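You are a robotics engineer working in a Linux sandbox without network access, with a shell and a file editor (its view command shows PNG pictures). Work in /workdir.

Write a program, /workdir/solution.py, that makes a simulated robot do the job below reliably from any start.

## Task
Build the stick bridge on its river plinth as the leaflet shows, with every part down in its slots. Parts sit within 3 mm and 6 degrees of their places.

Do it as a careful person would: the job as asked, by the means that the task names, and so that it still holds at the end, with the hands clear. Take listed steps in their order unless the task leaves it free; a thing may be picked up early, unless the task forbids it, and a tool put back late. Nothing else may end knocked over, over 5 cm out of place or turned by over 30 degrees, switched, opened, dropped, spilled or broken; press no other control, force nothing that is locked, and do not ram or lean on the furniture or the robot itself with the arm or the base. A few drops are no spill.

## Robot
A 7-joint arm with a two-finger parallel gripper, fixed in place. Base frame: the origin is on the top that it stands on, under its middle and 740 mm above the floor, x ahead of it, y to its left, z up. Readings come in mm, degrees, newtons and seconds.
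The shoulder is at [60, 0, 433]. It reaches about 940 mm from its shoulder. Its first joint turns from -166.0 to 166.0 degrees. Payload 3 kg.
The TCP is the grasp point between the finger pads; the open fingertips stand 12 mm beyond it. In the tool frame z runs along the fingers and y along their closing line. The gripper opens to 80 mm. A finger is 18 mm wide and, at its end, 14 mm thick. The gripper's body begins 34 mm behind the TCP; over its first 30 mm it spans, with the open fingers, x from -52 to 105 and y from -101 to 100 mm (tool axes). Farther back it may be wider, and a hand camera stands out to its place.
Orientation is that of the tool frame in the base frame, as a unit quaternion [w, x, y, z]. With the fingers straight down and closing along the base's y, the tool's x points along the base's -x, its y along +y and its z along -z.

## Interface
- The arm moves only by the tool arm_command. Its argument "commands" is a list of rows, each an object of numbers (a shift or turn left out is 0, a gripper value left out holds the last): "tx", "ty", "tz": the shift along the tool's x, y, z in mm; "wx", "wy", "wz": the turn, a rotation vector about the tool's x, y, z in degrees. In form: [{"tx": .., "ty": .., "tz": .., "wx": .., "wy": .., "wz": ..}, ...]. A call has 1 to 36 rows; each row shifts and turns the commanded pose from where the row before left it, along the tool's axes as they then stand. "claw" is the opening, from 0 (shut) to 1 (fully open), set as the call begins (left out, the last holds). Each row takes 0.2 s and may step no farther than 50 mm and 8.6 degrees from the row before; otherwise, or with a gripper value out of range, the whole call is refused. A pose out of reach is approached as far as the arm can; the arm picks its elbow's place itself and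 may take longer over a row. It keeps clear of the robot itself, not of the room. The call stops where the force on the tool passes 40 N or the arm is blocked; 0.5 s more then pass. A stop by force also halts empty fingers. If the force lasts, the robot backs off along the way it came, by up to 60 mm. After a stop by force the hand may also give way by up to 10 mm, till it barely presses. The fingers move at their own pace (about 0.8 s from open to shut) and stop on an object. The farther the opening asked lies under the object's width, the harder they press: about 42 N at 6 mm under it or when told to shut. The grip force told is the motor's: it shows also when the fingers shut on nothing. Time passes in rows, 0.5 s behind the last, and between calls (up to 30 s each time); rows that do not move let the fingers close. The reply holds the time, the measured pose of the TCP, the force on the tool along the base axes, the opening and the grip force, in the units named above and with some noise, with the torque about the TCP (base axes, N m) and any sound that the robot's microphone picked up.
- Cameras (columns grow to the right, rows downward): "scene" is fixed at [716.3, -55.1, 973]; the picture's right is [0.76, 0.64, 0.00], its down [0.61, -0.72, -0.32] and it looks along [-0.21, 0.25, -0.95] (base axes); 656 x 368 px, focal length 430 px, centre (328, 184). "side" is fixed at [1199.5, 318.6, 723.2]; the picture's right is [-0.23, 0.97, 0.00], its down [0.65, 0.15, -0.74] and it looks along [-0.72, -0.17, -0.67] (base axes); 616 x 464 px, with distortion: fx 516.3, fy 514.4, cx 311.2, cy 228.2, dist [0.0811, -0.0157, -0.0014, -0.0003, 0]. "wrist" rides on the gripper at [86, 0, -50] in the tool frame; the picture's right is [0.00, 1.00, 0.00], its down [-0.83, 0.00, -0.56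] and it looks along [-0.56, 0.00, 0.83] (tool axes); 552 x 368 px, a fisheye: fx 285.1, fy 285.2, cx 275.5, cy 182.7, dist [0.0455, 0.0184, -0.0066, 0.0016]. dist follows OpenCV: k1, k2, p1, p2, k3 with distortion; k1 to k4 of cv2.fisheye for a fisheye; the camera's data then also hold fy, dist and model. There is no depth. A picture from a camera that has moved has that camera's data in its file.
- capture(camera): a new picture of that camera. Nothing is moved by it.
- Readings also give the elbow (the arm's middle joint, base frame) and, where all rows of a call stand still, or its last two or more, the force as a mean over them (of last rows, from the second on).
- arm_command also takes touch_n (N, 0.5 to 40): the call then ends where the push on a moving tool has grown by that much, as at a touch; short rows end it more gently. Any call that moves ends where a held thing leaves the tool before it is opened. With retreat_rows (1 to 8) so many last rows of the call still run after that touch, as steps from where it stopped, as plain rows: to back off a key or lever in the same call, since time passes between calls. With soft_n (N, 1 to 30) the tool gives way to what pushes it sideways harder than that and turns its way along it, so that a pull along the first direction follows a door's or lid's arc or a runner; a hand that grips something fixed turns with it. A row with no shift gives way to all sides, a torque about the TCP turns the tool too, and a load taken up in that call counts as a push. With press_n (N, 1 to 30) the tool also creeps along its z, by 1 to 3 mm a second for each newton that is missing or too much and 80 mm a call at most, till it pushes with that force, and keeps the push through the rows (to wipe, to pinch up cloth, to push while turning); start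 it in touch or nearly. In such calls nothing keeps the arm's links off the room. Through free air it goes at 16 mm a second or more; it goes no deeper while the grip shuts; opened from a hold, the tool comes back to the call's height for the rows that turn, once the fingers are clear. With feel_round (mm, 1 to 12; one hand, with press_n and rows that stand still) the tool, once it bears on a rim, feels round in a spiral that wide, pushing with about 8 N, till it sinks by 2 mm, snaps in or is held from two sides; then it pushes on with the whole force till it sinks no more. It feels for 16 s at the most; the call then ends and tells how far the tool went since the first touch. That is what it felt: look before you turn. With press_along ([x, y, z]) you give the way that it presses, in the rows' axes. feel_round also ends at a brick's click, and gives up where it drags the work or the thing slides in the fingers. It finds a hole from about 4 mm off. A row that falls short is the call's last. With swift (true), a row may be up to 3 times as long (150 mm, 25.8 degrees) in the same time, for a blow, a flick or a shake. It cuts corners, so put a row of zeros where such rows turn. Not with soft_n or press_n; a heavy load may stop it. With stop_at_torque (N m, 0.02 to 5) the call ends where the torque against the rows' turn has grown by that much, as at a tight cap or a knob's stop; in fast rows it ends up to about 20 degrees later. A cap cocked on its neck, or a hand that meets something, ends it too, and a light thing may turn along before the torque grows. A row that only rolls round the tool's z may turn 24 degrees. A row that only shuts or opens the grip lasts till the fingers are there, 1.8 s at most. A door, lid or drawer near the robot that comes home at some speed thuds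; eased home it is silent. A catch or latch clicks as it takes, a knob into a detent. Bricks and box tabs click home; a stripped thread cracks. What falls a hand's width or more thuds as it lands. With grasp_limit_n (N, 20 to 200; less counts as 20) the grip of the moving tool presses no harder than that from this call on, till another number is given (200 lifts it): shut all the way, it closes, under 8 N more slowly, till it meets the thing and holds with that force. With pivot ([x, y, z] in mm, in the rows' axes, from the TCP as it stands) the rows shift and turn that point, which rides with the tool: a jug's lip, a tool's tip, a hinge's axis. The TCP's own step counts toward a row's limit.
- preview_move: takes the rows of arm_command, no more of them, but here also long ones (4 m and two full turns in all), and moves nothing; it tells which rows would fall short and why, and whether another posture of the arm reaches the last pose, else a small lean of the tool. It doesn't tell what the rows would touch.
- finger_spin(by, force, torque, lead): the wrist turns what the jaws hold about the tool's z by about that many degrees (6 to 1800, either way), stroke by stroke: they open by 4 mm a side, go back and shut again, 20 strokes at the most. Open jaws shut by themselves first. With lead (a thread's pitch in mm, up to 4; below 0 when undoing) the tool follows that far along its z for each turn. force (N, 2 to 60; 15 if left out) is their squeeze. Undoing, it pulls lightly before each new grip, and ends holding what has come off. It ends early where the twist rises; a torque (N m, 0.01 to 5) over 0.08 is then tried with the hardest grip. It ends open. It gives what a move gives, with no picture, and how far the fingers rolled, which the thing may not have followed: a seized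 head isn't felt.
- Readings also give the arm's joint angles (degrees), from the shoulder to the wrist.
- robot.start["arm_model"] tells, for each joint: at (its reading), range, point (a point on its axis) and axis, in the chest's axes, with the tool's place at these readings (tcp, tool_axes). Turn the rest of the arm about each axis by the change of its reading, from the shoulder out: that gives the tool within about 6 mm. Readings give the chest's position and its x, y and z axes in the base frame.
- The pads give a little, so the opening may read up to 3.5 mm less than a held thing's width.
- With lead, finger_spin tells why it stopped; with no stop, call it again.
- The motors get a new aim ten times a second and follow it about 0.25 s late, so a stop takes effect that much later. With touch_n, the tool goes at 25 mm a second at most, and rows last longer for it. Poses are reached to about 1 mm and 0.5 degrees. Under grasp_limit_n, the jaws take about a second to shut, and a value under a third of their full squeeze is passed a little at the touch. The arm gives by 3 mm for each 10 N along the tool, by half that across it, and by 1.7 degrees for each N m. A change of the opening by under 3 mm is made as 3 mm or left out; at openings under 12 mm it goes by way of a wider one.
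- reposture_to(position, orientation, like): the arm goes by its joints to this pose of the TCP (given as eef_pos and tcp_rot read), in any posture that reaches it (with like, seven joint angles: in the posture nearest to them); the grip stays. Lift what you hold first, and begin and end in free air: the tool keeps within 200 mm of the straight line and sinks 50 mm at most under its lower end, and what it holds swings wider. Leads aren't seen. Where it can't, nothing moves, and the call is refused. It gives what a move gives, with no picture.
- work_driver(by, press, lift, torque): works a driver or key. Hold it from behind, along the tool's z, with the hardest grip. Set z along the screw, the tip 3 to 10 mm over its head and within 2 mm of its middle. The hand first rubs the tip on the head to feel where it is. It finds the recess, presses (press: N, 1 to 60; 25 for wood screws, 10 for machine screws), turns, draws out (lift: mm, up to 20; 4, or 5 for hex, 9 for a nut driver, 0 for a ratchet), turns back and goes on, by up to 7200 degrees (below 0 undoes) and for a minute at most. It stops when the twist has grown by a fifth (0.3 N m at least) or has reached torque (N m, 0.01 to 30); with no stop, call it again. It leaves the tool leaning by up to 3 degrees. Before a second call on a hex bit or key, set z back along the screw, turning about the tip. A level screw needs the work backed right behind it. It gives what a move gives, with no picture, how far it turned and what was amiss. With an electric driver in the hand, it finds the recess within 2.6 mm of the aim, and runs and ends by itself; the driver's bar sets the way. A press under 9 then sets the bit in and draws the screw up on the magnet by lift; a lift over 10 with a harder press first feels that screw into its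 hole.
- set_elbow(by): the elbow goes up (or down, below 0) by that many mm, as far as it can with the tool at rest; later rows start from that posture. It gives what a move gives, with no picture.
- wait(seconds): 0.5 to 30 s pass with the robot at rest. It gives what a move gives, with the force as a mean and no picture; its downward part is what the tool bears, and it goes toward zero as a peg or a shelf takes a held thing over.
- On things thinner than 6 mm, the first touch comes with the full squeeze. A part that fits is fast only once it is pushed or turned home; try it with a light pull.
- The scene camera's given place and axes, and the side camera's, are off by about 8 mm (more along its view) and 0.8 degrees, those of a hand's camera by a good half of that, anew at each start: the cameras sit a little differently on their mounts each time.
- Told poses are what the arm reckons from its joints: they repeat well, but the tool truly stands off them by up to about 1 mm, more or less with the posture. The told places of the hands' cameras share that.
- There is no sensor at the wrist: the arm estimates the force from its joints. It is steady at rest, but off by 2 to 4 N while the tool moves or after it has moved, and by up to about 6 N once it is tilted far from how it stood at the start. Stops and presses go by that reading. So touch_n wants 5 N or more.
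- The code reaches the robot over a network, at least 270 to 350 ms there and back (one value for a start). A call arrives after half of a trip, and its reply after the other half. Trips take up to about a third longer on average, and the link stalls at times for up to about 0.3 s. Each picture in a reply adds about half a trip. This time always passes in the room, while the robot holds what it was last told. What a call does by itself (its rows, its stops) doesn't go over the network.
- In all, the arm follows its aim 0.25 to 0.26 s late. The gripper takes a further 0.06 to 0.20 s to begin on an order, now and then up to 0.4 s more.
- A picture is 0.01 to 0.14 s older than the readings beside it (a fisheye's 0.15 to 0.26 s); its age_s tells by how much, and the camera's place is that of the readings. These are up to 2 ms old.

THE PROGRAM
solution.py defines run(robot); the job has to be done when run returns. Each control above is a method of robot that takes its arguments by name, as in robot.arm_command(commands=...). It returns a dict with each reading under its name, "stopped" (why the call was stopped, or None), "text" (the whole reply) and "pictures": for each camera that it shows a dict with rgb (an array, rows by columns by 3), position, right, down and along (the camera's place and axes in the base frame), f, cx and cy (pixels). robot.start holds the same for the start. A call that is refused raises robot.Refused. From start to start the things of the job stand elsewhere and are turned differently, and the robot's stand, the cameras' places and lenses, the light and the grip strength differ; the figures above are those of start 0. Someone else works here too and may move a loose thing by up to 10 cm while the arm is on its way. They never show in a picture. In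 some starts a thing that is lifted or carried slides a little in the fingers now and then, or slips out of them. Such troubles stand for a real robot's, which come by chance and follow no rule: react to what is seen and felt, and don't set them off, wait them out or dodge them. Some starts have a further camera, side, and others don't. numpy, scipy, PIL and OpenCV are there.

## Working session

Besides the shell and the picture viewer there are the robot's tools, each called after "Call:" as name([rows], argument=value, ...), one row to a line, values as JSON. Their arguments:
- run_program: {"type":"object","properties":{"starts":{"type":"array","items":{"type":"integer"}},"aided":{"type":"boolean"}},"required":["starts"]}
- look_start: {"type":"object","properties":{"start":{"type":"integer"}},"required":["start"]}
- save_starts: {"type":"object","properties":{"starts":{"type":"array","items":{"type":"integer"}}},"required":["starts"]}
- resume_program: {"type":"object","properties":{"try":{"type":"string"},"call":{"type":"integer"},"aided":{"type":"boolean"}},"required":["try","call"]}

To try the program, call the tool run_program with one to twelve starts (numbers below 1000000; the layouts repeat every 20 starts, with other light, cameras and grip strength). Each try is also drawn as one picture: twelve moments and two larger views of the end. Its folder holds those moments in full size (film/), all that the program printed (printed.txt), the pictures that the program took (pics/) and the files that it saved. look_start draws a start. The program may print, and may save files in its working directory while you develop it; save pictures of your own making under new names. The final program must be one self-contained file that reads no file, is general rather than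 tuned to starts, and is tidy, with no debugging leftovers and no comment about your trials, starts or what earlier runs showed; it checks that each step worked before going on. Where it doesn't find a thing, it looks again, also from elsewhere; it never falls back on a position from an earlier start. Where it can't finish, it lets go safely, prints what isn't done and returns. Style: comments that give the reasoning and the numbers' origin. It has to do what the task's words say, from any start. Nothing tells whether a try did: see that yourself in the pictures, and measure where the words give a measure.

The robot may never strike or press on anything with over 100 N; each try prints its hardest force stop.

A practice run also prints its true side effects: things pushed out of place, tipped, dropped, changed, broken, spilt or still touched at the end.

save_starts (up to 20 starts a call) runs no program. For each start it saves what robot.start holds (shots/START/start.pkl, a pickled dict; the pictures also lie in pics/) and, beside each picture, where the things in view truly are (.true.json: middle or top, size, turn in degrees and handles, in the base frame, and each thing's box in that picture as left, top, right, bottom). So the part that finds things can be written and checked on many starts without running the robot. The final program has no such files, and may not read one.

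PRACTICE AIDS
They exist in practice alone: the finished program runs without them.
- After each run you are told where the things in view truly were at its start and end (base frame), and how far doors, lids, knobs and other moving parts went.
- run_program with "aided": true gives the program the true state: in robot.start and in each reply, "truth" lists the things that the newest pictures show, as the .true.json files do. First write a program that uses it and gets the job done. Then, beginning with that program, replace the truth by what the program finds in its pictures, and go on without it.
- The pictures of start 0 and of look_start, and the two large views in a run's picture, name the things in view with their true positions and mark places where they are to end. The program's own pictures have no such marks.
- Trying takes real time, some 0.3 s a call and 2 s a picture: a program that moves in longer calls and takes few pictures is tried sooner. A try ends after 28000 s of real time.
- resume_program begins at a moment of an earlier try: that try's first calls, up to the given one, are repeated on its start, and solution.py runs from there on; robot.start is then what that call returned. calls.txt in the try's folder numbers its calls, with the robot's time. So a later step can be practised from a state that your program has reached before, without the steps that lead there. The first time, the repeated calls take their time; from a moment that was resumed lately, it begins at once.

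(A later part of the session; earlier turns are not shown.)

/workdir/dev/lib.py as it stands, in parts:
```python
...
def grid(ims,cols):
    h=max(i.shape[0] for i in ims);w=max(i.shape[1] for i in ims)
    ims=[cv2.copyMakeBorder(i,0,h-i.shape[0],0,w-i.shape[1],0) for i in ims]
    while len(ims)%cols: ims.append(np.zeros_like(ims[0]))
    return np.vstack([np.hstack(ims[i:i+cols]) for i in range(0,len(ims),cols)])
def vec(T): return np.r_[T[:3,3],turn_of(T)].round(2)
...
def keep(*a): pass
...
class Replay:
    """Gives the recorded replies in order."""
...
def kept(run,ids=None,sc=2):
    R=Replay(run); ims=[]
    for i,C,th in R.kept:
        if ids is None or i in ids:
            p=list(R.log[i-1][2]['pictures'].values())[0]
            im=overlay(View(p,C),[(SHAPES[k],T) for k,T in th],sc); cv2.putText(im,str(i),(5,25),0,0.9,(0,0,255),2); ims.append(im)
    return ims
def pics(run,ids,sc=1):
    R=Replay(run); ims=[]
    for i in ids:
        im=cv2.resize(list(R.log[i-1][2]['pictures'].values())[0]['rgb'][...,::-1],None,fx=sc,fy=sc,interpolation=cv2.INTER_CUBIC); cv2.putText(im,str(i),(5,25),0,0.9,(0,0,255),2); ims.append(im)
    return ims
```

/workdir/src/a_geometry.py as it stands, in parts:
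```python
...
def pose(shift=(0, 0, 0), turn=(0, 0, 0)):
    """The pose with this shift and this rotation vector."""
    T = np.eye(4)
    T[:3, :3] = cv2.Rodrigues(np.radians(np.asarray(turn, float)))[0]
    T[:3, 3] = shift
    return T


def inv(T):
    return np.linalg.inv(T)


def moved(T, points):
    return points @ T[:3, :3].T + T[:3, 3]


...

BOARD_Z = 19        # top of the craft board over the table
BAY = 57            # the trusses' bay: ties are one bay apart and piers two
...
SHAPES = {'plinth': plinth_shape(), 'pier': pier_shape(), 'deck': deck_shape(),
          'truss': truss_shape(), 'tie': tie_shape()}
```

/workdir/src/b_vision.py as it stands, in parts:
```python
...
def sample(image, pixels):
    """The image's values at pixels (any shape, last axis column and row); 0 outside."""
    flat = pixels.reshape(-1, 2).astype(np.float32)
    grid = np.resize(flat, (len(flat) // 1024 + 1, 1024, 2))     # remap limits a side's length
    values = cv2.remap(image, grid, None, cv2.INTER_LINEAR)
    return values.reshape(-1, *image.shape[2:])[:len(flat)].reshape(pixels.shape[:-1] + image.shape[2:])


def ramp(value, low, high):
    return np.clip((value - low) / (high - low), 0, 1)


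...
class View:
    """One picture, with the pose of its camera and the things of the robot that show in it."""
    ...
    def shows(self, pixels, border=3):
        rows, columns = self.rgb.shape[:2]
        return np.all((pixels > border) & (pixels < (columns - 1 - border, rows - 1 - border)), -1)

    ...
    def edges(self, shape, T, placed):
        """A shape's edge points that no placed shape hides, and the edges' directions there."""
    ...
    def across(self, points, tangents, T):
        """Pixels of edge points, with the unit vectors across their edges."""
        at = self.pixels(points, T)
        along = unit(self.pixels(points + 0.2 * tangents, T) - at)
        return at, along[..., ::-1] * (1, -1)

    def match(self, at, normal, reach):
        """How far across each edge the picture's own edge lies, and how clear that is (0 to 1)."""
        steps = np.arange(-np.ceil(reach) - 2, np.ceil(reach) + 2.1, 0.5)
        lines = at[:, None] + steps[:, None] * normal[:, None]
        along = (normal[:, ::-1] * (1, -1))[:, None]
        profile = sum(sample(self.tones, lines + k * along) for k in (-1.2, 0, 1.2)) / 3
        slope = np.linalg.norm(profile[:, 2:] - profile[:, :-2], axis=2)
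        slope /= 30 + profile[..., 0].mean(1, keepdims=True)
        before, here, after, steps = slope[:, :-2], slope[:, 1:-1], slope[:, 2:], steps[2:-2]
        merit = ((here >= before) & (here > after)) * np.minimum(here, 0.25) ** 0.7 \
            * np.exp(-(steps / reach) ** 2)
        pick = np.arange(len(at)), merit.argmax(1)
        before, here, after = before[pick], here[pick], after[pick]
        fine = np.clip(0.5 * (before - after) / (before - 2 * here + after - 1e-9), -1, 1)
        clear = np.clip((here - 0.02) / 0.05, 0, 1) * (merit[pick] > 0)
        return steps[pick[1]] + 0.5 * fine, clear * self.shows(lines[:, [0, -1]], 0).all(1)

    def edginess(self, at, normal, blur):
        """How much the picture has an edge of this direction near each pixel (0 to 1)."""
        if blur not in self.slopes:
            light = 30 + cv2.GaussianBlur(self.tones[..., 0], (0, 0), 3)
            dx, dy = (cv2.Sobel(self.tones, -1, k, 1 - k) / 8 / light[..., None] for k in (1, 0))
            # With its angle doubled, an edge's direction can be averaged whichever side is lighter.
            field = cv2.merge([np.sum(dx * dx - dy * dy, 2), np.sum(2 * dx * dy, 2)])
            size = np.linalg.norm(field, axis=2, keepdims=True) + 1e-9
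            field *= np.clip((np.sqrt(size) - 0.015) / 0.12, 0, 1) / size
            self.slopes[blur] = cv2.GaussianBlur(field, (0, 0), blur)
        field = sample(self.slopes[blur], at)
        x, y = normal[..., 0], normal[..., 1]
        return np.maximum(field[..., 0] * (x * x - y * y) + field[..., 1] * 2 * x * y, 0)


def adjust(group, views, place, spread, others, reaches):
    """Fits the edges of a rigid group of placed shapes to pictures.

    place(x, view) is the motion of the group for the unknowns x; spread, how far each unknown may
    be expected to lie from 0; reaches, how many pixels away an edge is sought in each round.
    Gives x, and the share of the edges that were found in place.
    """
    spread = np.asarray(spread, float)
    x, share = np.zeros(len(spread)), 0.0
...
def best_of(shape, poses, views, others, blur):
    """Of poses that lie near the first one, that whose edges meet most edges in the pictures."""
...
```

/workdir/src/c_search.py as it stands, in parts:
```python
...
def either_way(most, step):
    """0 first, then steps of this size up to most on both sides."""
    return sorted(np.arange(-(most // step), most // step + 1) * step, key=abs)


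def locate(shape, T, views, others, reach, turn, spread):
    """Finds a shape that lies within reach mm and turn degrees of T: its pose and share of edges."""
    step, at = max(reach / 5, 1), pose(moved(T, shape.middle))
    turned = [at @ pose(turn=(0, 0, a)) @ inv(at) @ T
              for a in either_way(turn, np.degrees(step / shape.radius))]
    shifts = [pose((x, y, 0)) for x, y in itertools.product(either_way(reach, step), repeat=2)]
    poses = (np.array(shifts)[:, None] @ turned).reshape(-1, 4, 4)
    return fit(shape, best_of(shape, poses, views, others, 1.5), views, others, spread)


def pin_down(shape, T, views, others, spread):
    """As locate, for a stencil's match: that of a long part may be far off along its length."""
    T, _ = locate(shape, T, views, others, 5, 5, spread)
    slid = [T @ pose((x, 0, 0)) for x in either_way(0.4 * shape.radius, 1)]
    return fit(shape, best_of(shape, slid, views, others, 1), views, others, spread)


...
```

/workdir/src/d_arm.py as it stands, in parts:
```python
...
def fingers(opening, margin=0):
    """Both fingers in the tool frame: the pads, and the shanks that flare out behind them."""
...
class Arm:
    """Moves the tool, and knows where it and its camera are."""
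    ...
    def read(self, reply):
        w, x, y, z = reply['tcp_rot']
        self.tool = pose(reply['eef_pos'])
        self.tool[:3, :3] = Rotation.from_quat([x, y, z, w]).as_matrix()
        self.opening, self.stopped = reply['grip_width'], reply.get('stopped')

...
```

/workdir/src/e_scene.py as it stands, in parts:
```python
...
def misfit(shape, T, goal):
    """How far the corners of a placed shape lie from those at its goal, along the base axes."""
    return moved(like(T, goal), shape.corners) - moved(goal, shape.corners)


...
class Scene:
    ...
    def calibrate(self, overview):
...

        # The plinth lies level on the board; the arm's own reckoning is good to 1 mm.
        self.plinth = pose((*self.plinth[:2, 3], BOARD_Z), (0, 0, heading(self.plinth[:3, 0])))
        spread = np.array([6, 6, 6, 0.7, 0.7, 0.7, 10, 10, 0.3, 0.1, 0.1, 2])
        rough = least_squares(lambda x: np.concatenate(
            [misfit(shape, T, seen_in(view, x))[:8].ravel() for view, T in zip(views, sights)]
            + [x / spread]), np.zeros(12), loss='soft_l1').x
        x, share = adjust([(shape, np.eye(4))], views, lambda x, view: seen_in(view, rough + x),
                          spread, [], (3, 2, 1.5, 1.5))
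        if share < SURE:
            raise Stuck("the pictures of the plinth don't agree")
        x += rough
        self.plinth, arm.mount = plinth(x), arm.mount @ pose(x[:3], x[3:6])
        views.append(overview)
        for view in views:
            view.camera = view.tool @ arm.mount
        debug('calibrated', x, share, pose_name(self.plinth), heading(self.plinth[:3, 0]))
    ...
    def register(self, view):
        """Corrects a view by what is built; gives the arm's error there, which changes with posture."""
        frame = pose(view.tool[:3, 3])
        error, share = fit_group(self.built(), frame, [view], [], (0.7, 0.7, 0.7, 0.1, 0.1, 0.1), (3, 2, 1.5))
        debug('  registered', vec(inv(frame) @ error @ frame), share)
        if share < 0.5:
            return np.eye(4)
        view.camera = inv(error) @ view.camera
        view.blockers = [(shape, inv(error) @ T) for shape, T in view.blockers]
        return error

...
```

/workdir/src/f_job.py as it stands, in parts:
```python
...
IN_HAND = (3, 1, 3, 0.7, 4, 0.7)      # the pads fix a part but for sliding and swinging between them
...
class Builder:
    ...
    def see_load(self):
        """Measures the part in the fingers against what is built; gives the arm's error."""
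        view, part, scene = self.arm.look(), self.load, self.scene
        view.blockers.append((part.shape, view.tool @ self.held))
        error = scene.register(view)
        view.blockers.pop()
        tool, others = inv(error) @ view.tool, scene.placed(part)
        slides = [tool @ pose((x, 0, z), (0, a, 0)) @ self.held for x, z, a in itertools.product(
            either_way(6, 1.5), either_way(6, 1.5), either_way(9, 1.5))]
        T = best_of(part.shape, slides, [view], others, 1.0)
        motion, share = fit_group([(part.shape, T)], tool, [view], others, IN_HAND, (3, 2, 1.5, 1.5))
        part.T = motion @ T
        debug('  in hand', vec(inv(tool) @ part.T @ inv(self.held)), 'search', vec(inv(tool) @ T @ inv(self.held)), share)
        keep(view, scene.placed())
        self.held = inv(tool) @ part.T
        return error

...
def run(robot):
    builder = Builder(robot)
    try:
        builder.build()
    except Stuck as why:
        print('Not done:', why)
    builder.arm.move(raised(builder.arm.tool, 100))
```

```bash
cd /workdir; cat runs/008*/printed.txt | grep -v candidate | cut -c1-130
```

```text
[11] calibrated [ 0.3   5.18  4.78  0.1   0.34 -0.12 -2.75  5.39  0.35 -0.01  0.03  0.34] 0.91 (520, -111, 19) 0.19
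[17] parts tie at (863, -156, 19) tie at (813, -90, 19) tie at (813, -220, 19) deck at (739, -83, 26) deck at (739, -228, 27) pier
[20] TAKE pier at (400, -241, 19) for pier at (-114, 0, 4) of the plinth 0 33 0 0
[23]   close look [-1.39 -0.44 -0.16  0.01  0.01  0.09] 0.79
[31]   gripped 21.50
[35]   registered [ 0.3   0.48 -0.05  0.03 -0.01 -0.  ] 0.99
[35]   in hand [-1.12 -0.41 -0.11 -0.17 -0.12  0.16] search [-1.5  0.  -0.  -0.   0.   0. ] 0.88
[41]      ! arm_command stopped in row 1: the force on the tool changed by as much as was asked; the commanded pose now lies on th
[41]   pushed to [ 0.46  0.2   0.21 -0.1  -0.19 -0.31]
[42]   registered [ 0.39  0.22 -0.19  0.04 -0.02  0.04] 0.98
[42]   in hand [-0.08 -0.03 -0.07 -0.03  0.17 -0.06] search [-0.  0. -0.  0. -0.  0.] 0.90
[42]   seat [-0.42 -0.18 -0.07] [ 0.15 -0.03  0.04]
[45]   registered [-0.01  0.41 -0.49  0.03 -0.02  0.07] 1.00
[45]   placed pier at (-114, 0, 4) of the plinth [-0.05  0.25 -0.21 -0.12 -0.17  0.05] 0.95
[47] TAKE pier at (520, -241, 19) for pier at (0, 0, 4) of the plinth 0 0 0 0
[50]   close look [ 0.38 -0.04  0.1   0.03 -0.28  0.02] 0.96
[58]   gripped 21.50
[62]   registered [-0.03 -0.02  0.24  0.03  0.02  0.12] 0.93
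[62]   in hand [-4.28 -0.22  0.23 -0.77 -3.3   0.57] search [-3.  -0.  -1.5 -0.  -4.5  0. ] 0.66
[64]   registered [ 0.31 -0.56  0.53 -0.01  0.03  0.11] 0.93
[64]   in hand [-0.21  0.01  0.27 -0.14  0.21  0.09] search [ 0. -0. -0. -0.  0.  0.] 0.63
[70]      ! arm_command stopped in row 1: the force on the tool changed by as much as was asked; the commanded pose now lies on th
[70]   pushed to [-0.49 -0.07 -3.14  0.02 -0.04 -0.15]
[71]   registered [ 0.52 -0.    0.1  -0.   -0.01  0.24] 0.94
[71]   in hand [ 4.4  -0.66 -1.23  0.79  2.96 -0.95] search [-0.  0.  0. -0.  0.  0.] 0.98
[71]   seat [-0.46 -5.68  2.52] [ 1.43 -3.19  7.06]
[73]   registered [ 0.34 -0.05  0.25  0.   -0.02  0.24] 0.95
[73]   in hand [ 0.08  0.03  0.19  0.01  0.3  -0.07] search [-0. -0.  0. -0. -0.  0.] 0.99
[75]   registered [ 0.3  -0.41  0.12 -0.01 -0.01  0.28] 0.91
[75]   in hand [ 0.04  0.05 -0.11 -0.04 -0.1  -0.12] search [-0. -0. -0.  0. -0. -0.] 0.99
[81]      ! arm_command stopped in row 1: the force on the tool changed by as much as was asked; the commanded pose now lies on th
[81]   pushed to [-0.59 -0.08  0.22 -0.06  0.05  0.01]
[82]   registered [ 0.42  0.03 -0.11  0.01 -0.02  0.23] 0.92
[82]   in hand [-0.07 -0.07 -0.03  0.1  -0.13  0.13] search [-0.  0.  0.  0.  0.  0.] 0.96
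[82]   seat [-0.04  0.18 -0.01] [0.12 0.27 0.11]
[85]   registered [ 0.37 -0.13 -0.11  0.01 -0.02  0.24] 0.80
[85]   placed pier at (0, 0, 4) of the plinth [ 0.06  0.05 -0.34 -0.09 -0.19  0.01] 0.90
[86] TAKE pier at (641, -241, 19) for pier at (114, 0, 4) of the plinth 0 0 0 0
[89]   close look [-0.03 -0.42  0.2   0.01 -0.19 -0.26] 0.97
[97]   gripped 21.50
[101]   registered [ 0.49 -0.07  0.49  0.   -0.08  0.2 ] 0.94
[101]   in hand [-1.82 -0.18 -0.79 -0.36 -1.74  0.13] search [-3.  -0.   1.5 -0.   0.  -0. ] 0.77
[103]   registered [ 0.23 -0.04  0.44  0.01 -0.07  0.2 ] 0.91
[103]   in hand [ 1.56 -0.08 -0.47  0.33  0.91 -0.6 ] search [1.5 0.  0.  0.  1.5 0. ] 0.94
[108]      ! arm_command stopped in row 1: the force on the tool changed by as much as was asked; the commanded pose now lies on t
[108]   pushed to [ 0.43 -0.41 -0.48 -0.07 -0.22 -0.17]
[109]   registered [ 0.57 -0.63  0.58  0.02 -0.05  0.13] 0.93
[109]   in hand [ 0.16  0.    0.35 -0.03 -0.14 -0.05] search [ 0.  -0.   1.5 -0.   1.5 -0. ] 0.95
[109]   seat [-0.12 -0.16 -0.34] [0.28 0.22 0.35]
[112]   registered [ 0.42 -0.69  0.45 -0.03 -0.02  0.12] 0.80
[112]   placed pier at (114, 0, 4) of the plinth [ 0.19  0.01 -0.59  0.03 -0.25  0.25] 0.93
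[114] TAKE deck at (739, -83, 26) for deck at (-57, 0, 34) of the plinth 0 0 0 0
[117]   close look [-0.    0.25  0.64  0.01  0.11  0.04] 0.92
[123]   gripped 49.80
[127]   registered [-0.12 -0.3   0.36  0.07  0.    0.15] 0.69
[127]   in hand [ 0.3   0.08 -0.56  0.12 -0.15 -0.08] search [ 0.  0. -0. -0. -0. -0.] 0.89
[129]      ! arm_command stopped in row 1: the force on the tool changed by as much as was asked; the commanded pose now lies on t
[129]   pushed to [-0.56 -0.3  -0.04  0.21 -0.05 -0.1 ]
[130]   registered [ 0.02 -0.75  0.38  0.04  0.    0.19] 0.65
[130]   in hand [ 0.05 -0.1  -0.12 -0.35  0.02 -0.03] search [ 0.  0.  0. -0. -0. -0.] 0.94
[130]   seat [0.36 0.03 0.03] [0.4  0.13 0.25]
[133]   registered [ 0.15 -0.7   0.23  0.07 -0.04  0.12] 0.89
[133]   placed deck at (-57, 0, 34) of the plinth [ 0.19  0.18  0.46  0.29 -0.18  0.1 ] 0.91
[134] TAKE deck at (739, -228, 27) for deck at (57, 0, 34) of the plinth 0 0 0 0
[137]   close look [-0.27  1.47  0.38  0.01 -0.21 -0.21] 0.50
Not done: the deck at (739, -228, 27) is gone
calls 138 pictures 29 previews 11 t [166.8] cpu 7
```

```bash
cd /workdir && python3 - <<'E'
import sys; sys.path.insert(0,'dev')
from lib import *
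cv2.imwrite('pics/a.png',grid(kept(8,[62,101,127,130,35],1)[:0]+kept(8,[62,101,127],2)+pics(8,[137],2),2))
E
```

```text
(no output)
```

View /workdir/pics/a.png

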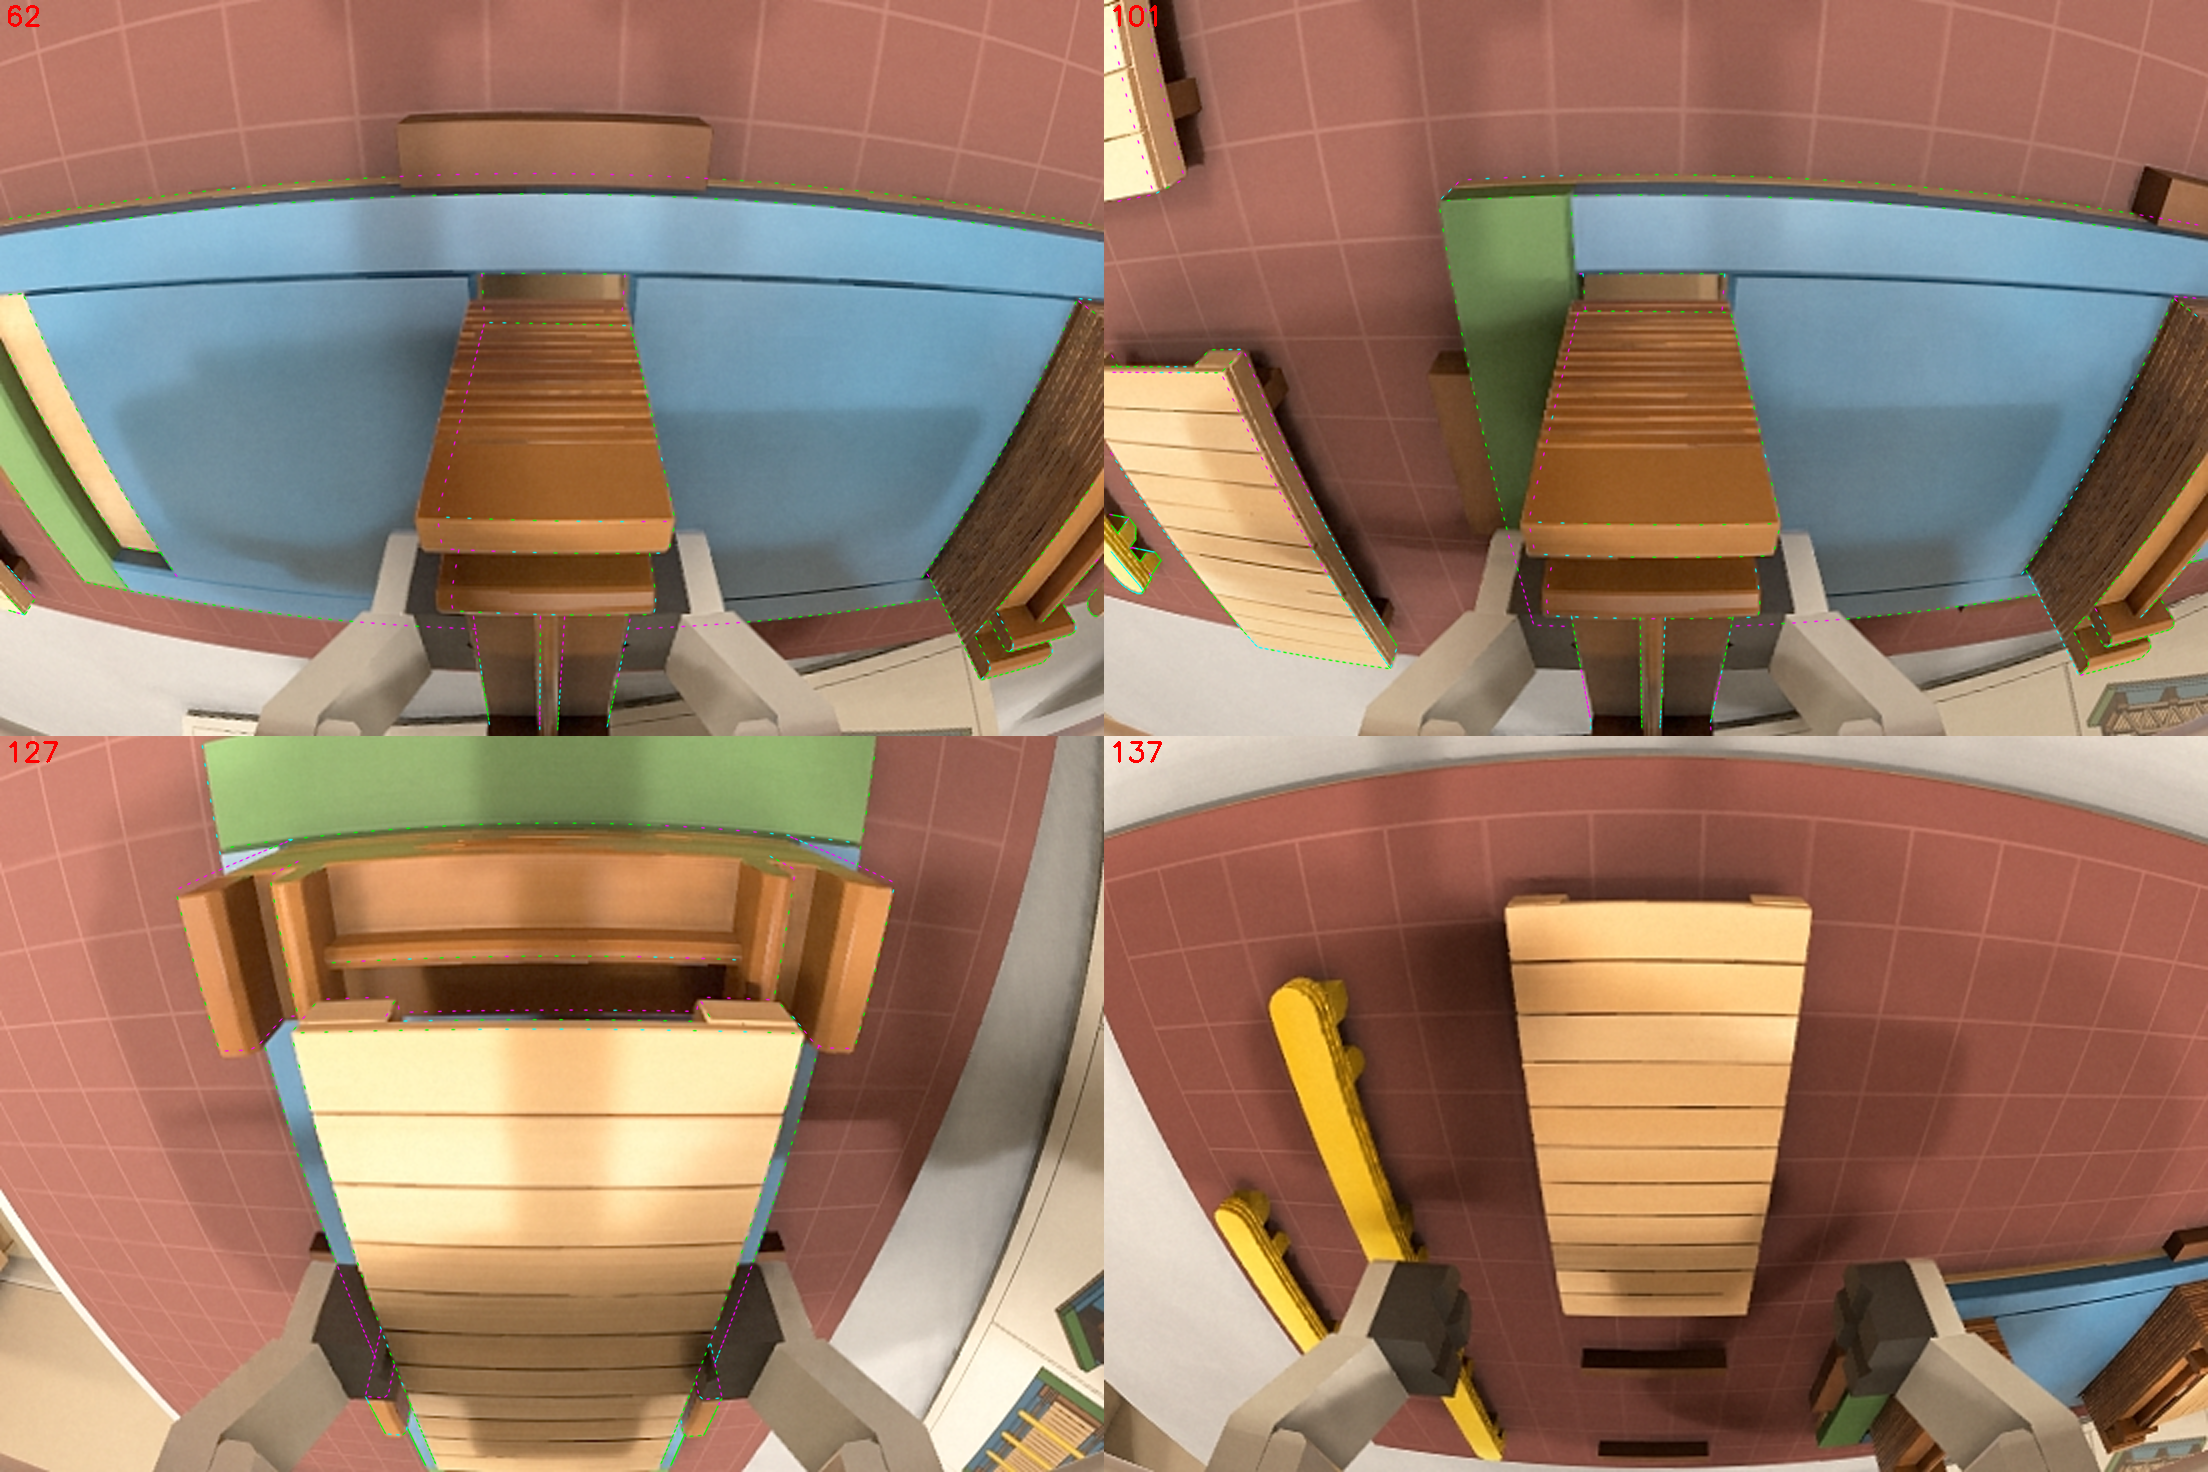

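```bash
cd /workdir && python3 - <<'E'
s=open('src/b_vision.py').read()
old=s[s.index("def adjust("):]
new='''ROUNDS = ((2, 4), (1, 3), (0.5, 2), (0.4, 1.5))      # an edge is sought within so many mm or pixels


def adjust(group, views, place, spread, others, rounds=ROUNDS):
    """Fits the edges of a rigid group of placed shapes to pictures.

    place(x, view) is the motion of the group for the unknowns x, and spread is how far each unknown
    may be expected to lie from 0. Gives x, and the share of the edges that were found in place.
    """
    spread = np.asarray(spread, float)
    x, share = np.zeros(len(spread)), 0.0
    nudges = np.eye(len(x)) * 0.01
    for mm, pixels in rounds:
        found = []
        for view in views:
            motion, nudged = place(x, view), [place(x + d, view) for d in nudges]
            placed = [(shape, motion @ T) for shape, T in group]
            for shape, T in group:
                points, tangents = view.edges(shape, motion @ T, [*placed, *others])
                if len(points):
                    at, normal = view.across(points, tangents, motion @ T)
                    zoom = view.zoom(points, motion @ T)
                    reach = np.maximum(pixels, mm * zoom)
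                    found.append(np.column_stack(
                        [*view.match(at, normal, reach), reach, np.maximum(1, MODEL_ERROR * zoom),
                         *(np.sum((view.pixels(points, M @ T) - at) * normal, 1) / 0.01 for M in nudged)]))
        if sum(map(len, found)) < 20:
            return x, 0.0
        found = np.vstack(found)
        (miss, clear, reach, play), slope = found[:, :4].T, found[:, 4:]
        step = np.zeros(len(x))
        for scale in np.geomspace(1, 0.3, 5):       # sheds wrong matches by degrees
            weight = clear / play ** 2 / (1 + ((miss - slope @ step) / (scale * reach)) ** 2) ** 2
            step = np.linalg.solve(slope.T @ (weight[:, None] * slope) + np.diag(spread ** -2),
                                   slope.T @ (weight * miss) - x / spread ** 2)
        x = x + step
        share = np.mean(clear * (np.abs(miss - slope @ step) < play))
    return x, share


def fit_group(group, frame, views, others, spread, rounds=ROUNDS):
    """The motion that fits a group; spread is for shifts and turns along the frame's axes."""
    back = inv(frame)

    def place(x, view=None):
        return frame @ pose(x[:3], x[3:]) @ back

    x, share = adjust(group, views, place, spread, others, rounds)
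    return place(x), share


def fit(shape, T, views, others, spread, frame=None):
    """A shape's pose near T; spread is about its middle along the base axes, or in a given frame."""
    frame = pose(moved(T, shape.middle)) if frame is None else frame
    motion, share = fit_group([(shape, T)], frame, views, others, spread)
    return motion @ T, share


def ranked(shape, poses, views, others, step):
    """Poses that lie step mm apart near the first one, those that meet most edges first."""
    poses = np.array(poses)
    turns, score = poses[:, :3, :3].transpose(0, 2, 1), np.zeros(len(poses))
    for view in views:
        points, tangents = view.edges(shape, poses[0], [(shape, poses[0]), *others])
        if len(points):
            every = len(points) // 150 + 1
            blur = max(1, round(step * np.median(view.zoom(points, poses[0])) / 2))
            points, tangents = points[::every], tangents[::every]
            at, normal = view.across(points @ turns + poses[:, None, :3, 3], tangents @ turns, np.eye(4))
            score += every * view.edginess(at, normal, blur).sum(1)
    return poses[np.argsort(-score)]


def best_fit(shape, poses, step, views, others, spread, frame=None):
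    """The best fit from the first pose and from the likeliest others, and its share of edges.

    Wood grain and the joints between sticks are edges too, so one fit alone may lock on to them.
    """
    best, tried = fit(shape, poses[0], views, others, spread, frame), [poses[0]]
    if best[1] < 0.9:
        for T in ranked(shape, poses, views, others, step)[:200]:
            if all(np.abs(moved(T - old, shape.corners)).max() > 1.5 * step for old in tried):
                tried.append(T)
                best = max(best, fit(shape, T, views, others, spread, frame), key=lambda f: f[1])
                if best[1] > 0.9 or len(tried) > 4:
                    break
    return best
'''
s=s.replace(old,new)
old=s[s.index("    def match("):s.index("    def edginess(")]
new='''    def zoom(self, points, T):
        """Pixels to the mm at each point."""
        return self.picture['f'] / np.linalg.norm(moved(T, points) - self.camera[:3, 3], axis=1)

    def match(self, at, normal, reach):
        """How far across each edge the picture's own edge lies, and how clear that is (0 to 1)."""
        most = np.ceil(np.max(reach)) + 2
        steps = np.arange(-most, most + 0.1, 0.5)
        lines = at[:, None] + steps[:, None] * normal[:, None]
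        along = (normal[:, ::-1] * (1, -1))[:, None]
        profile = sum(sample(self.tones, lines + k * along) for k in (-1.2, 0, 1.2)) / 3
        slope = np.linalg.norm(profile[:, 2:] - profile[:, :-2], axis=2)
        slope *= self.shows(lines[:, 1:-1], 1) / (30 + profile[..., 0].mean(1, keepdims=True))
        before, here, after, steps = slope[:, :-2], slope[:, 1:-1], slope[:, 2:], steps[2:-2]
        merit = ((here >= before) & (here > after)) * np.minimum(here, 0.25) ** 0.7 \\
            * np.exp(-(steps / np.reshape(reach, (-1, 1))) ** 2)
        pick = np.arange(len(at)), merit.argmax(1)
        before, here, after = before[pick], here[pick], after[pick]
        fine = np.clip(0.5 * (before - after) / (before - 2 * here + after - 1e-9), -1, 1)
        return steps[pick[1]] + 0.5 * fine, ramp(here, 0.02, 0.07) * (merit[pick] > 0)

'''
s=s.replace(old,new)
open('src/b_vision.py','w').write(s)
s=open('src/a_geometry.py').read()
s=s.replace("BOARD_Z = 19 ","MODEL_ERROR = 0.3\nBOARD_Z = 19 ")
open('src/a_geometry.py','w').write(s)
s=open('src/c_search.py').read()
s=s.replace("return fit(shape, best_of(shape, poses, views, others, 1.5), views, others, spread)","return best_fit(shape, poses, step, views, others, spread)")
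s=s.replace("return fit(shape, best_of(shape, slid, views, others, 1), views, others, spread)","return best_fit(shape, slid, 1, views, others, spread)")
open('src/c_search.py','w').write(s)
s=open('src/e_scene.py').read()
s=s.replace("spread, [], (3, 2, 1.5, 1.5))","spread, [])")
s=s.replace("(0.7, 0.7, 0.7, 0.1, 0.1, 0.1), (3, 2, 1.5))","(0.7, 0.7, 0.7, 0.1, 0.1, 0.2))")
open('src/e_scene.py','w').write(s)
s=open('src/f_job.py').read()
old=s[s.index("        T = best_of(part.shape, slides"):s.index("        keep(view, scene.placed())\n        self.held")]
new='''        part.T, share = best_fit(part.shape, slides, 1.5, [view], others, IN_HAND, tool)
        debug('  in hand', vec(inv(tool) @ part.T @ inv(self.held)), share)
'''
s=s.replace(old,new)
open('src/f_job.py','w').write(s)
E
cat > dev/replay.py <<'E'
from lib import *
R=Replay(int(sys.argv[1]))
def debug(*a): print(f'[{R.i}]',*(f'{x:.2f}' if isinstance(x, (float, np.floating)) else x for x in a))
np.set_printoptions(precision=2)
try: run(R)
except End as e: print('END',e)
E
cat > dev/t9.py <<'E'
from lib import *
# robustness of the in-hand / close fits: perturb the accepted pose and fit again
rng=np.random.default_rng(0)
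R=Replay(int(sys.argv[1]))
for i,C,th in R.kept:
    p=R.log[i-1][2]['pictures']['wrist']
    j=i-2
    while 'eef_pos' not in R.log[j][2]: j-=1
    a=Arm.__new__(Arm); a.read(R.log[j][2])
    things=[(SHAPES[k],T) for k,T in th]
    k=1+np.argmin([np.linalg.norm(moved(T,s.middle)-a.tool[:3,3]) for s,T in things[1:]])
    sh,T=things[k]; oth=things[:k]+things[k+1:]
    v=View(p,C,a.tool,[(fingers(round(a.opening),1),a.tool)])
    res=[];t0=time.time()
    for n in range(8):
        T0=a.tool@pose(rng.normal(size=3)*(2.5,.4,2.5),rng.normal(size=3)*(.3,3,.3))@inv(a.tool)@T
        slides = [a.tool @ pose((x, 0, z), (0, b, 0)) @ inv(a.tool)@T0 for x, z, b in itertools.product(either_way(6, 1.5), either_way(6, 1.5), either_way(9, 1.5))]
        T1,q=best_fit(sh,slides,1.5,[v],oth,IN_HAND,a.tool)
        res.append((T1,q))
    Tb=max(res,key=lambda r:r[1])[0]
    print(i,th[k][0],round(a.opening),'vs kept',np.abs(misfit(sh,Tb,T)).max().round(1),[(round(float(np.abs(misfit(sh,T1,Tb)).max()),1),round(float(q),2)) for T1,q in res],round((time.time()-t0)/8,2))
E
python3 dev/t9.py 8
```

```text
35 pier 22 vs kept 0.1 [(0.1, 0.9), (0.0, 0.9), (0.0, 0.9), (1.2, 0.83), (0.0, 0.9), (1.2, 0.83), (0.2, 0.9), (0.0, 0.9)] 0.09
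42 pier 22 vs kept 0.1 [(0.2, 0.91), (0.1, 0.91), (0.2, 0.91), (0.2, 0.91), (0.2, 0.91), (0.1, 0.91), (0.0, 0.91), (0.1, 0.91)] 0.04
45 pier 34 vs kept 0.3 [(0.3, 0.95), (0.3, 0.95), (0.2, 0.95), (0.1, 0.95), (1.4, 0.89), (0.2, 0.95), (0.0, 0.97), (1.4, 0.91)] 0.06
62 pier 22 vs kept 5.9 [(1.0, 0.95), (0.0, 0.99), (0.1, 0.95), (0.1, 0.98), (3.7, 0.75), (0.1, 0.97), (0.8, 0.93), (5.6, 0.68)] 0.07
64 pier 22 vs kept 6.0 [(0.2, 0.99), (4.5, 0.68), (0.0, 1.0), (5.7, 0.65), (0.5, 0.99), (3.9, 0.72), (0.2, 0.99), (3.7, 0.84)] 0.07
71 pier 22 vs kept 0.5 [(0.0, 0.98), (0.5, 0.95), (0.5, 0.96), (0.7, 0.96), (0.2, 0.96), (0.6, 0.96), (0.6, 0.98), (0.7, 0.98)] 0.05
73 pier 22 vs kept 0.2 [(0.1, 0.99), (0.0, 0.99), (0.2, 0.99), (0.0, 0.99), (0.0, 0.99), (0.0, 0.99), (0.0, 0.99), (0.1, 0.99)] 0.04
75 pier 22 vs kept 0.0 [(0.1, 0.99), (0.1, 0.99), (0.1, 0.99), (0.0, 0.99), (0.1, 0.99), (0.0, 0.99), (0.1, 0.99), (0.1, 0.99)] 0.05
82 pier 22 vs kept 0.2 [(0.0, 0.96), (0.4, 0.95), (0.5, 0.96), (0.3, 0.96), (0.5, 0.95), (0.5, 0.95), (0.5, 0.95), (0.5, 0.95)] 0.05
85 pier 34 vs kept 0.0 [(0.1, 0.89), (0.0, 0.9), (0.0, 0.9), (0.0, 0.9), (0.0, 0.89), (0.0, 0.9), (0.0, 0.9), (0.0, 0.9)] 0.11
101 pier 22 vs kept 2.6 [(1.6, 0.94), (0.1, 0.99), (0.0, 0.99), (0.0, 0.99), (0.1, 0.99), (0.1, 0.99), (0.2, 0.99), (0.1, 0.99)] 0.06
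103 pier 22 vs kept 1.4 [(1.4, 0.93), (1.6, 0.93), (0.2, 0.95), (0.1, 0.94), (1.5, 0.93), (0.0, 0.95), (0.2, 0.95), (0.2, 0.94)] 0.04
109 pier 22 vs kept 1.1 [(0.6, 0.95), (0.9, 0.93), (1.1, 0.94), (0.6, 0.97), (1.0, 0.95), (0.0, 0.99), (0.5, 0.98), (0.6, 0.97)] 0.07
112 pier 34 vs kept 0.1 [(0.1, 0.93), (0.0, 0.93), (0.0, 0.93), (0.1, 0.93), (0.0, 0.93), (0.0, 0.93), (0.1, 0.93), (0.0, 0.93)] 0.06
127 deck 50 vs kept 0.1 [(0.1, 0.95), (0.1, 0.94), (0.0, 0.96), (3.0, 0.83), (0.1, 0.94), (0.0, 0.95), (0.0, 0.95), (0.0, 0.96)] 0.09
130 deck 50 vs kept 0.8 [(0.7, 0.95), (0.8, 0.95), (0.8, 0.95), (0.0, 0.96), (0.2, 0.96), (0.3, 0.96), (0.8, 0.96), (0.8, 0.95)] 0.07
133 deck 62 vs kept 0.1 [(0.1, 0.9), (0.0, 0.92), (0.1, 0.9), (0.1, 0.9), (0.1, 0.91), (1.1, 0.89), (0.1, 0.9), (2.3, 0.9)] 0.11
```

```bash
cd /workdir && python3 - <<'E'
s=open('src/b_vision.py').read()
old=s[s.index("    def match("):s.index("    def edginess(")]
new='''    def match(self, at, normal, reach):
        """How far across each edge the picture's own edge lies, and how clear that is (0 to 1)."""
        most = np.ceil(np.max(reach)) + 8
        steps = np.arange(-most, most + 0.1, 0.5)
        lines = at[:, None] + steps[:, None] * normal[:, None]
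        along = (normal[:, ::-1] * (1, -1))[:, None]
        profile = sum(sample(self.tones, lines + k * along) for k in (-1.2, 0, 1.2)) / 3
        slope = np.linalg.norm(profile[:, 2:] - profile[:, :-2], axis=2)
        slope *= self.shows(lines[:, 1:-1], 1) / (30 + profile[:, 12:-12, 0].mean(1, keepdims=True))
        before, here, after, steps = slope[:, 11:-13], slope[:, 12:-12], slope[:, 13:-11], steps[13:-13]
        # Grain and stacked sticks make rows of edges; a part's own edge has a quiet side.
        busy = cv2.dilate(slope, np.ones((1, 9)))
        strength = np.maximum(here - np.minimum(busy[:, 4:-20], busy[:, 20:-4]), 0)
        merit = ((here >= before) & (here > after)) * np.minimum(strength, 0.25) ** 0.7 \\
            * np.exp(-(steps / np.reshape(reach, (-1, 1))) ** 2)
        pick = np.arange(len(at)), merit.argmax(1)
        before, here, after = before[pick], here[pick], after[pick]
        fine = np.clip(0.5 * (before - after) / (before - 2 * here + after - 1e-9), -1, 1)
        return steps[pick[1]] + 0.5 * fine, ramp(strength[pick], 0.01, 0.06) * (merit[pick] > 0)

'''
s=s.replace(old,new)
old=s[s.index("    best, tried = fit("):]
new='''    starts = [poses[0]]
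    for T in ranked(shape, poses, views, others, step)[:300]:
        if len(starts) < 6 and all(np.abs(moved(T - old, shape.corners)).max() > 2 * step for old in starts):
            starts.append(T)
    T, _ = max((fit(shape, T, views, others, spread, frame) for T in starts), key=lambda found: found[1])
    return fit(shape, T, views, others, spread, frame)
'''
s=s.replace(old,new)
open('src/b_vision.py','w').write(s)
E
python3 dev/t9.py 8
```

```text
35 pier 22 vs kept 0.2 [(0.1, 0.83), (0.0, 0.84), (0.1, 0.83), (0.1, 0.83), (0.1, 0.83), (0.1, 0.83), (0.1, 0.83), (0.1, 0.83)] 0.15
42 pier 22 vs kept 0.1 [(0.0, 0.8), (0.1, 0.8), (0.1, 0.8), (0.0, 0.8), (0.0, 0.8), (0.1, 0.8), (0.1, 0.8), (0.1, 0.8)] 0.14
45 pier 34 vs kept 0.2 [(0.2, 0.91), (0.2, 0.91), (0.2, 0.91), (0.1, 0.91), (0.1, 0.91), (0.1, 0.91), (0.0, 0.93), (0.1, 0.93)] 0.14
62 pier 22 vs kept 5.9 [(0.0, 0.98), (0.0, 0.98), (0.0, 0.98), (0.0, 0.98), (0.0, 0.98), (0.0, 0.98), (0.0, 0.98), (0.0, 0.98)] 0.13
64 pier 22 vs kept 6.0 [(0.0, 0.99), (0.0, 0.99), (0.0, 0.99), (0.0, 0.99), (0.0, 0.99), (0.0, 0.99), (0.0, 0.99), (0.0, 0.99)] 0.14
71 pier 22 vs kept 0.1 [(0.2, 0.94), (0.2, 0.94), (0.0, 0.96), (0.2, 0.94), (0.2, 0.94), (0.2, 0.94), (0.2, 0.93), (0.1, 0.94)] 0.15
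73 pier 22 vs kept 0.2 [(0.0, 0.99), (0.0, 0.99), (0.0, 0.98), (0.0, 0.99), (0.0, 0.99), (0.0, 0.99), (0.0, 0.99), (0.0, 0.99)] 0.13
75 pier 22 vs kept 0.1 [(0.0, 0.96), (0.0, 0.97), (0.0, 0.96), (0.0, 0.96), (0.0, 0.96), (0.0, 0.96), (0.1, 0.96), (0.0, 0.96)] 0.13
82 pier 22 vs kept 0.4 [(0.0, 0.94), (0.0, 0.94), (0.0, 0.95), (0.0, 0.95), (0.0, 0.94), (0.0, 0.95), (0.0, 0.94), (0.1, 0.94)] 0.13
85 pier 34 vs kept 0.0 [(0.0, 0.89), (0.0, 0.89), (0.0, 0.89), (0.0, 0.89), (0.0, 0.89), (0.0, 0.89), (0.0, 0.89), (0.0, 0.89)] 0.15
101 pier 22 vs kept 2.6 [(0.0, 0.99), (0.0, 0.99), (0.0, 0.99), (0.0, 0.99), (0.0, 0.99), (0.0, 0.99), (0.0, 0.99), (0.0, 0.99)] 0.14
103 pier 22 vs kept 1.3 [(0.0, 0.92), (0.0, 0.92), (0.0, 0.92), (0.0, 0.92), (0.0, 0.92), (0.0, 0.92), (0.0, 0.92), (0.0, 0.92)] 0.12
109 pier 22 vs kept 0.6 [(0.1, 0.97), (0.2, 0.97), (0.2, 0.97), (0.1, 0.98), (0.1, 0.96), (0.1, 0.97), (0.2, 0.97), (0.0, 0.98)] 0.12
112 pier 34 vs kept 0.1 [(0.0, 0.92), (0.0, 0.92), (0.0, 0.93), (0.0, 0.92), (0.0, 0.92), (0.0, 0.92), (0.0, 0.93), (0.0, 0.92)] 0.13
127 deck 50 vs kept 0.0 [(0.1, 0.92), (0.0, 0.91), (0.1, 0.91), (0.1, 0.92), (0.0, 0.92), (0.1, 0.91), (0.0, 0.91), (0.1, 0.91)] 0.12
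130 deck 50 vs kept 0.1 [(0.1, 0.9), (0.1, 0.89), (0.1, 0.9), (0.0, 0.9), (0.1, 0.9), (0.1, 0.9), (0.0, 0.9), (0.1, 0.89)] 0.14
133 deck 62 vs kept 4.3 [(4.3, 0.89), (4.3, 0.89), (4.3, 0.89), (0.0, 0.91), (4.3, 0.88), (4.3, 0.88), (4.3, 0.89), (4.3, 0.88)] 0.14
```

```bash
cd /workdir && python3 - <<'E'
import sys; sys.path.insert(0,'dev')
from lib import *
cv2.imwrite('pics/a.png',grid(kept(8,[42,133],2),2))
E
```

```text
(no output)
```

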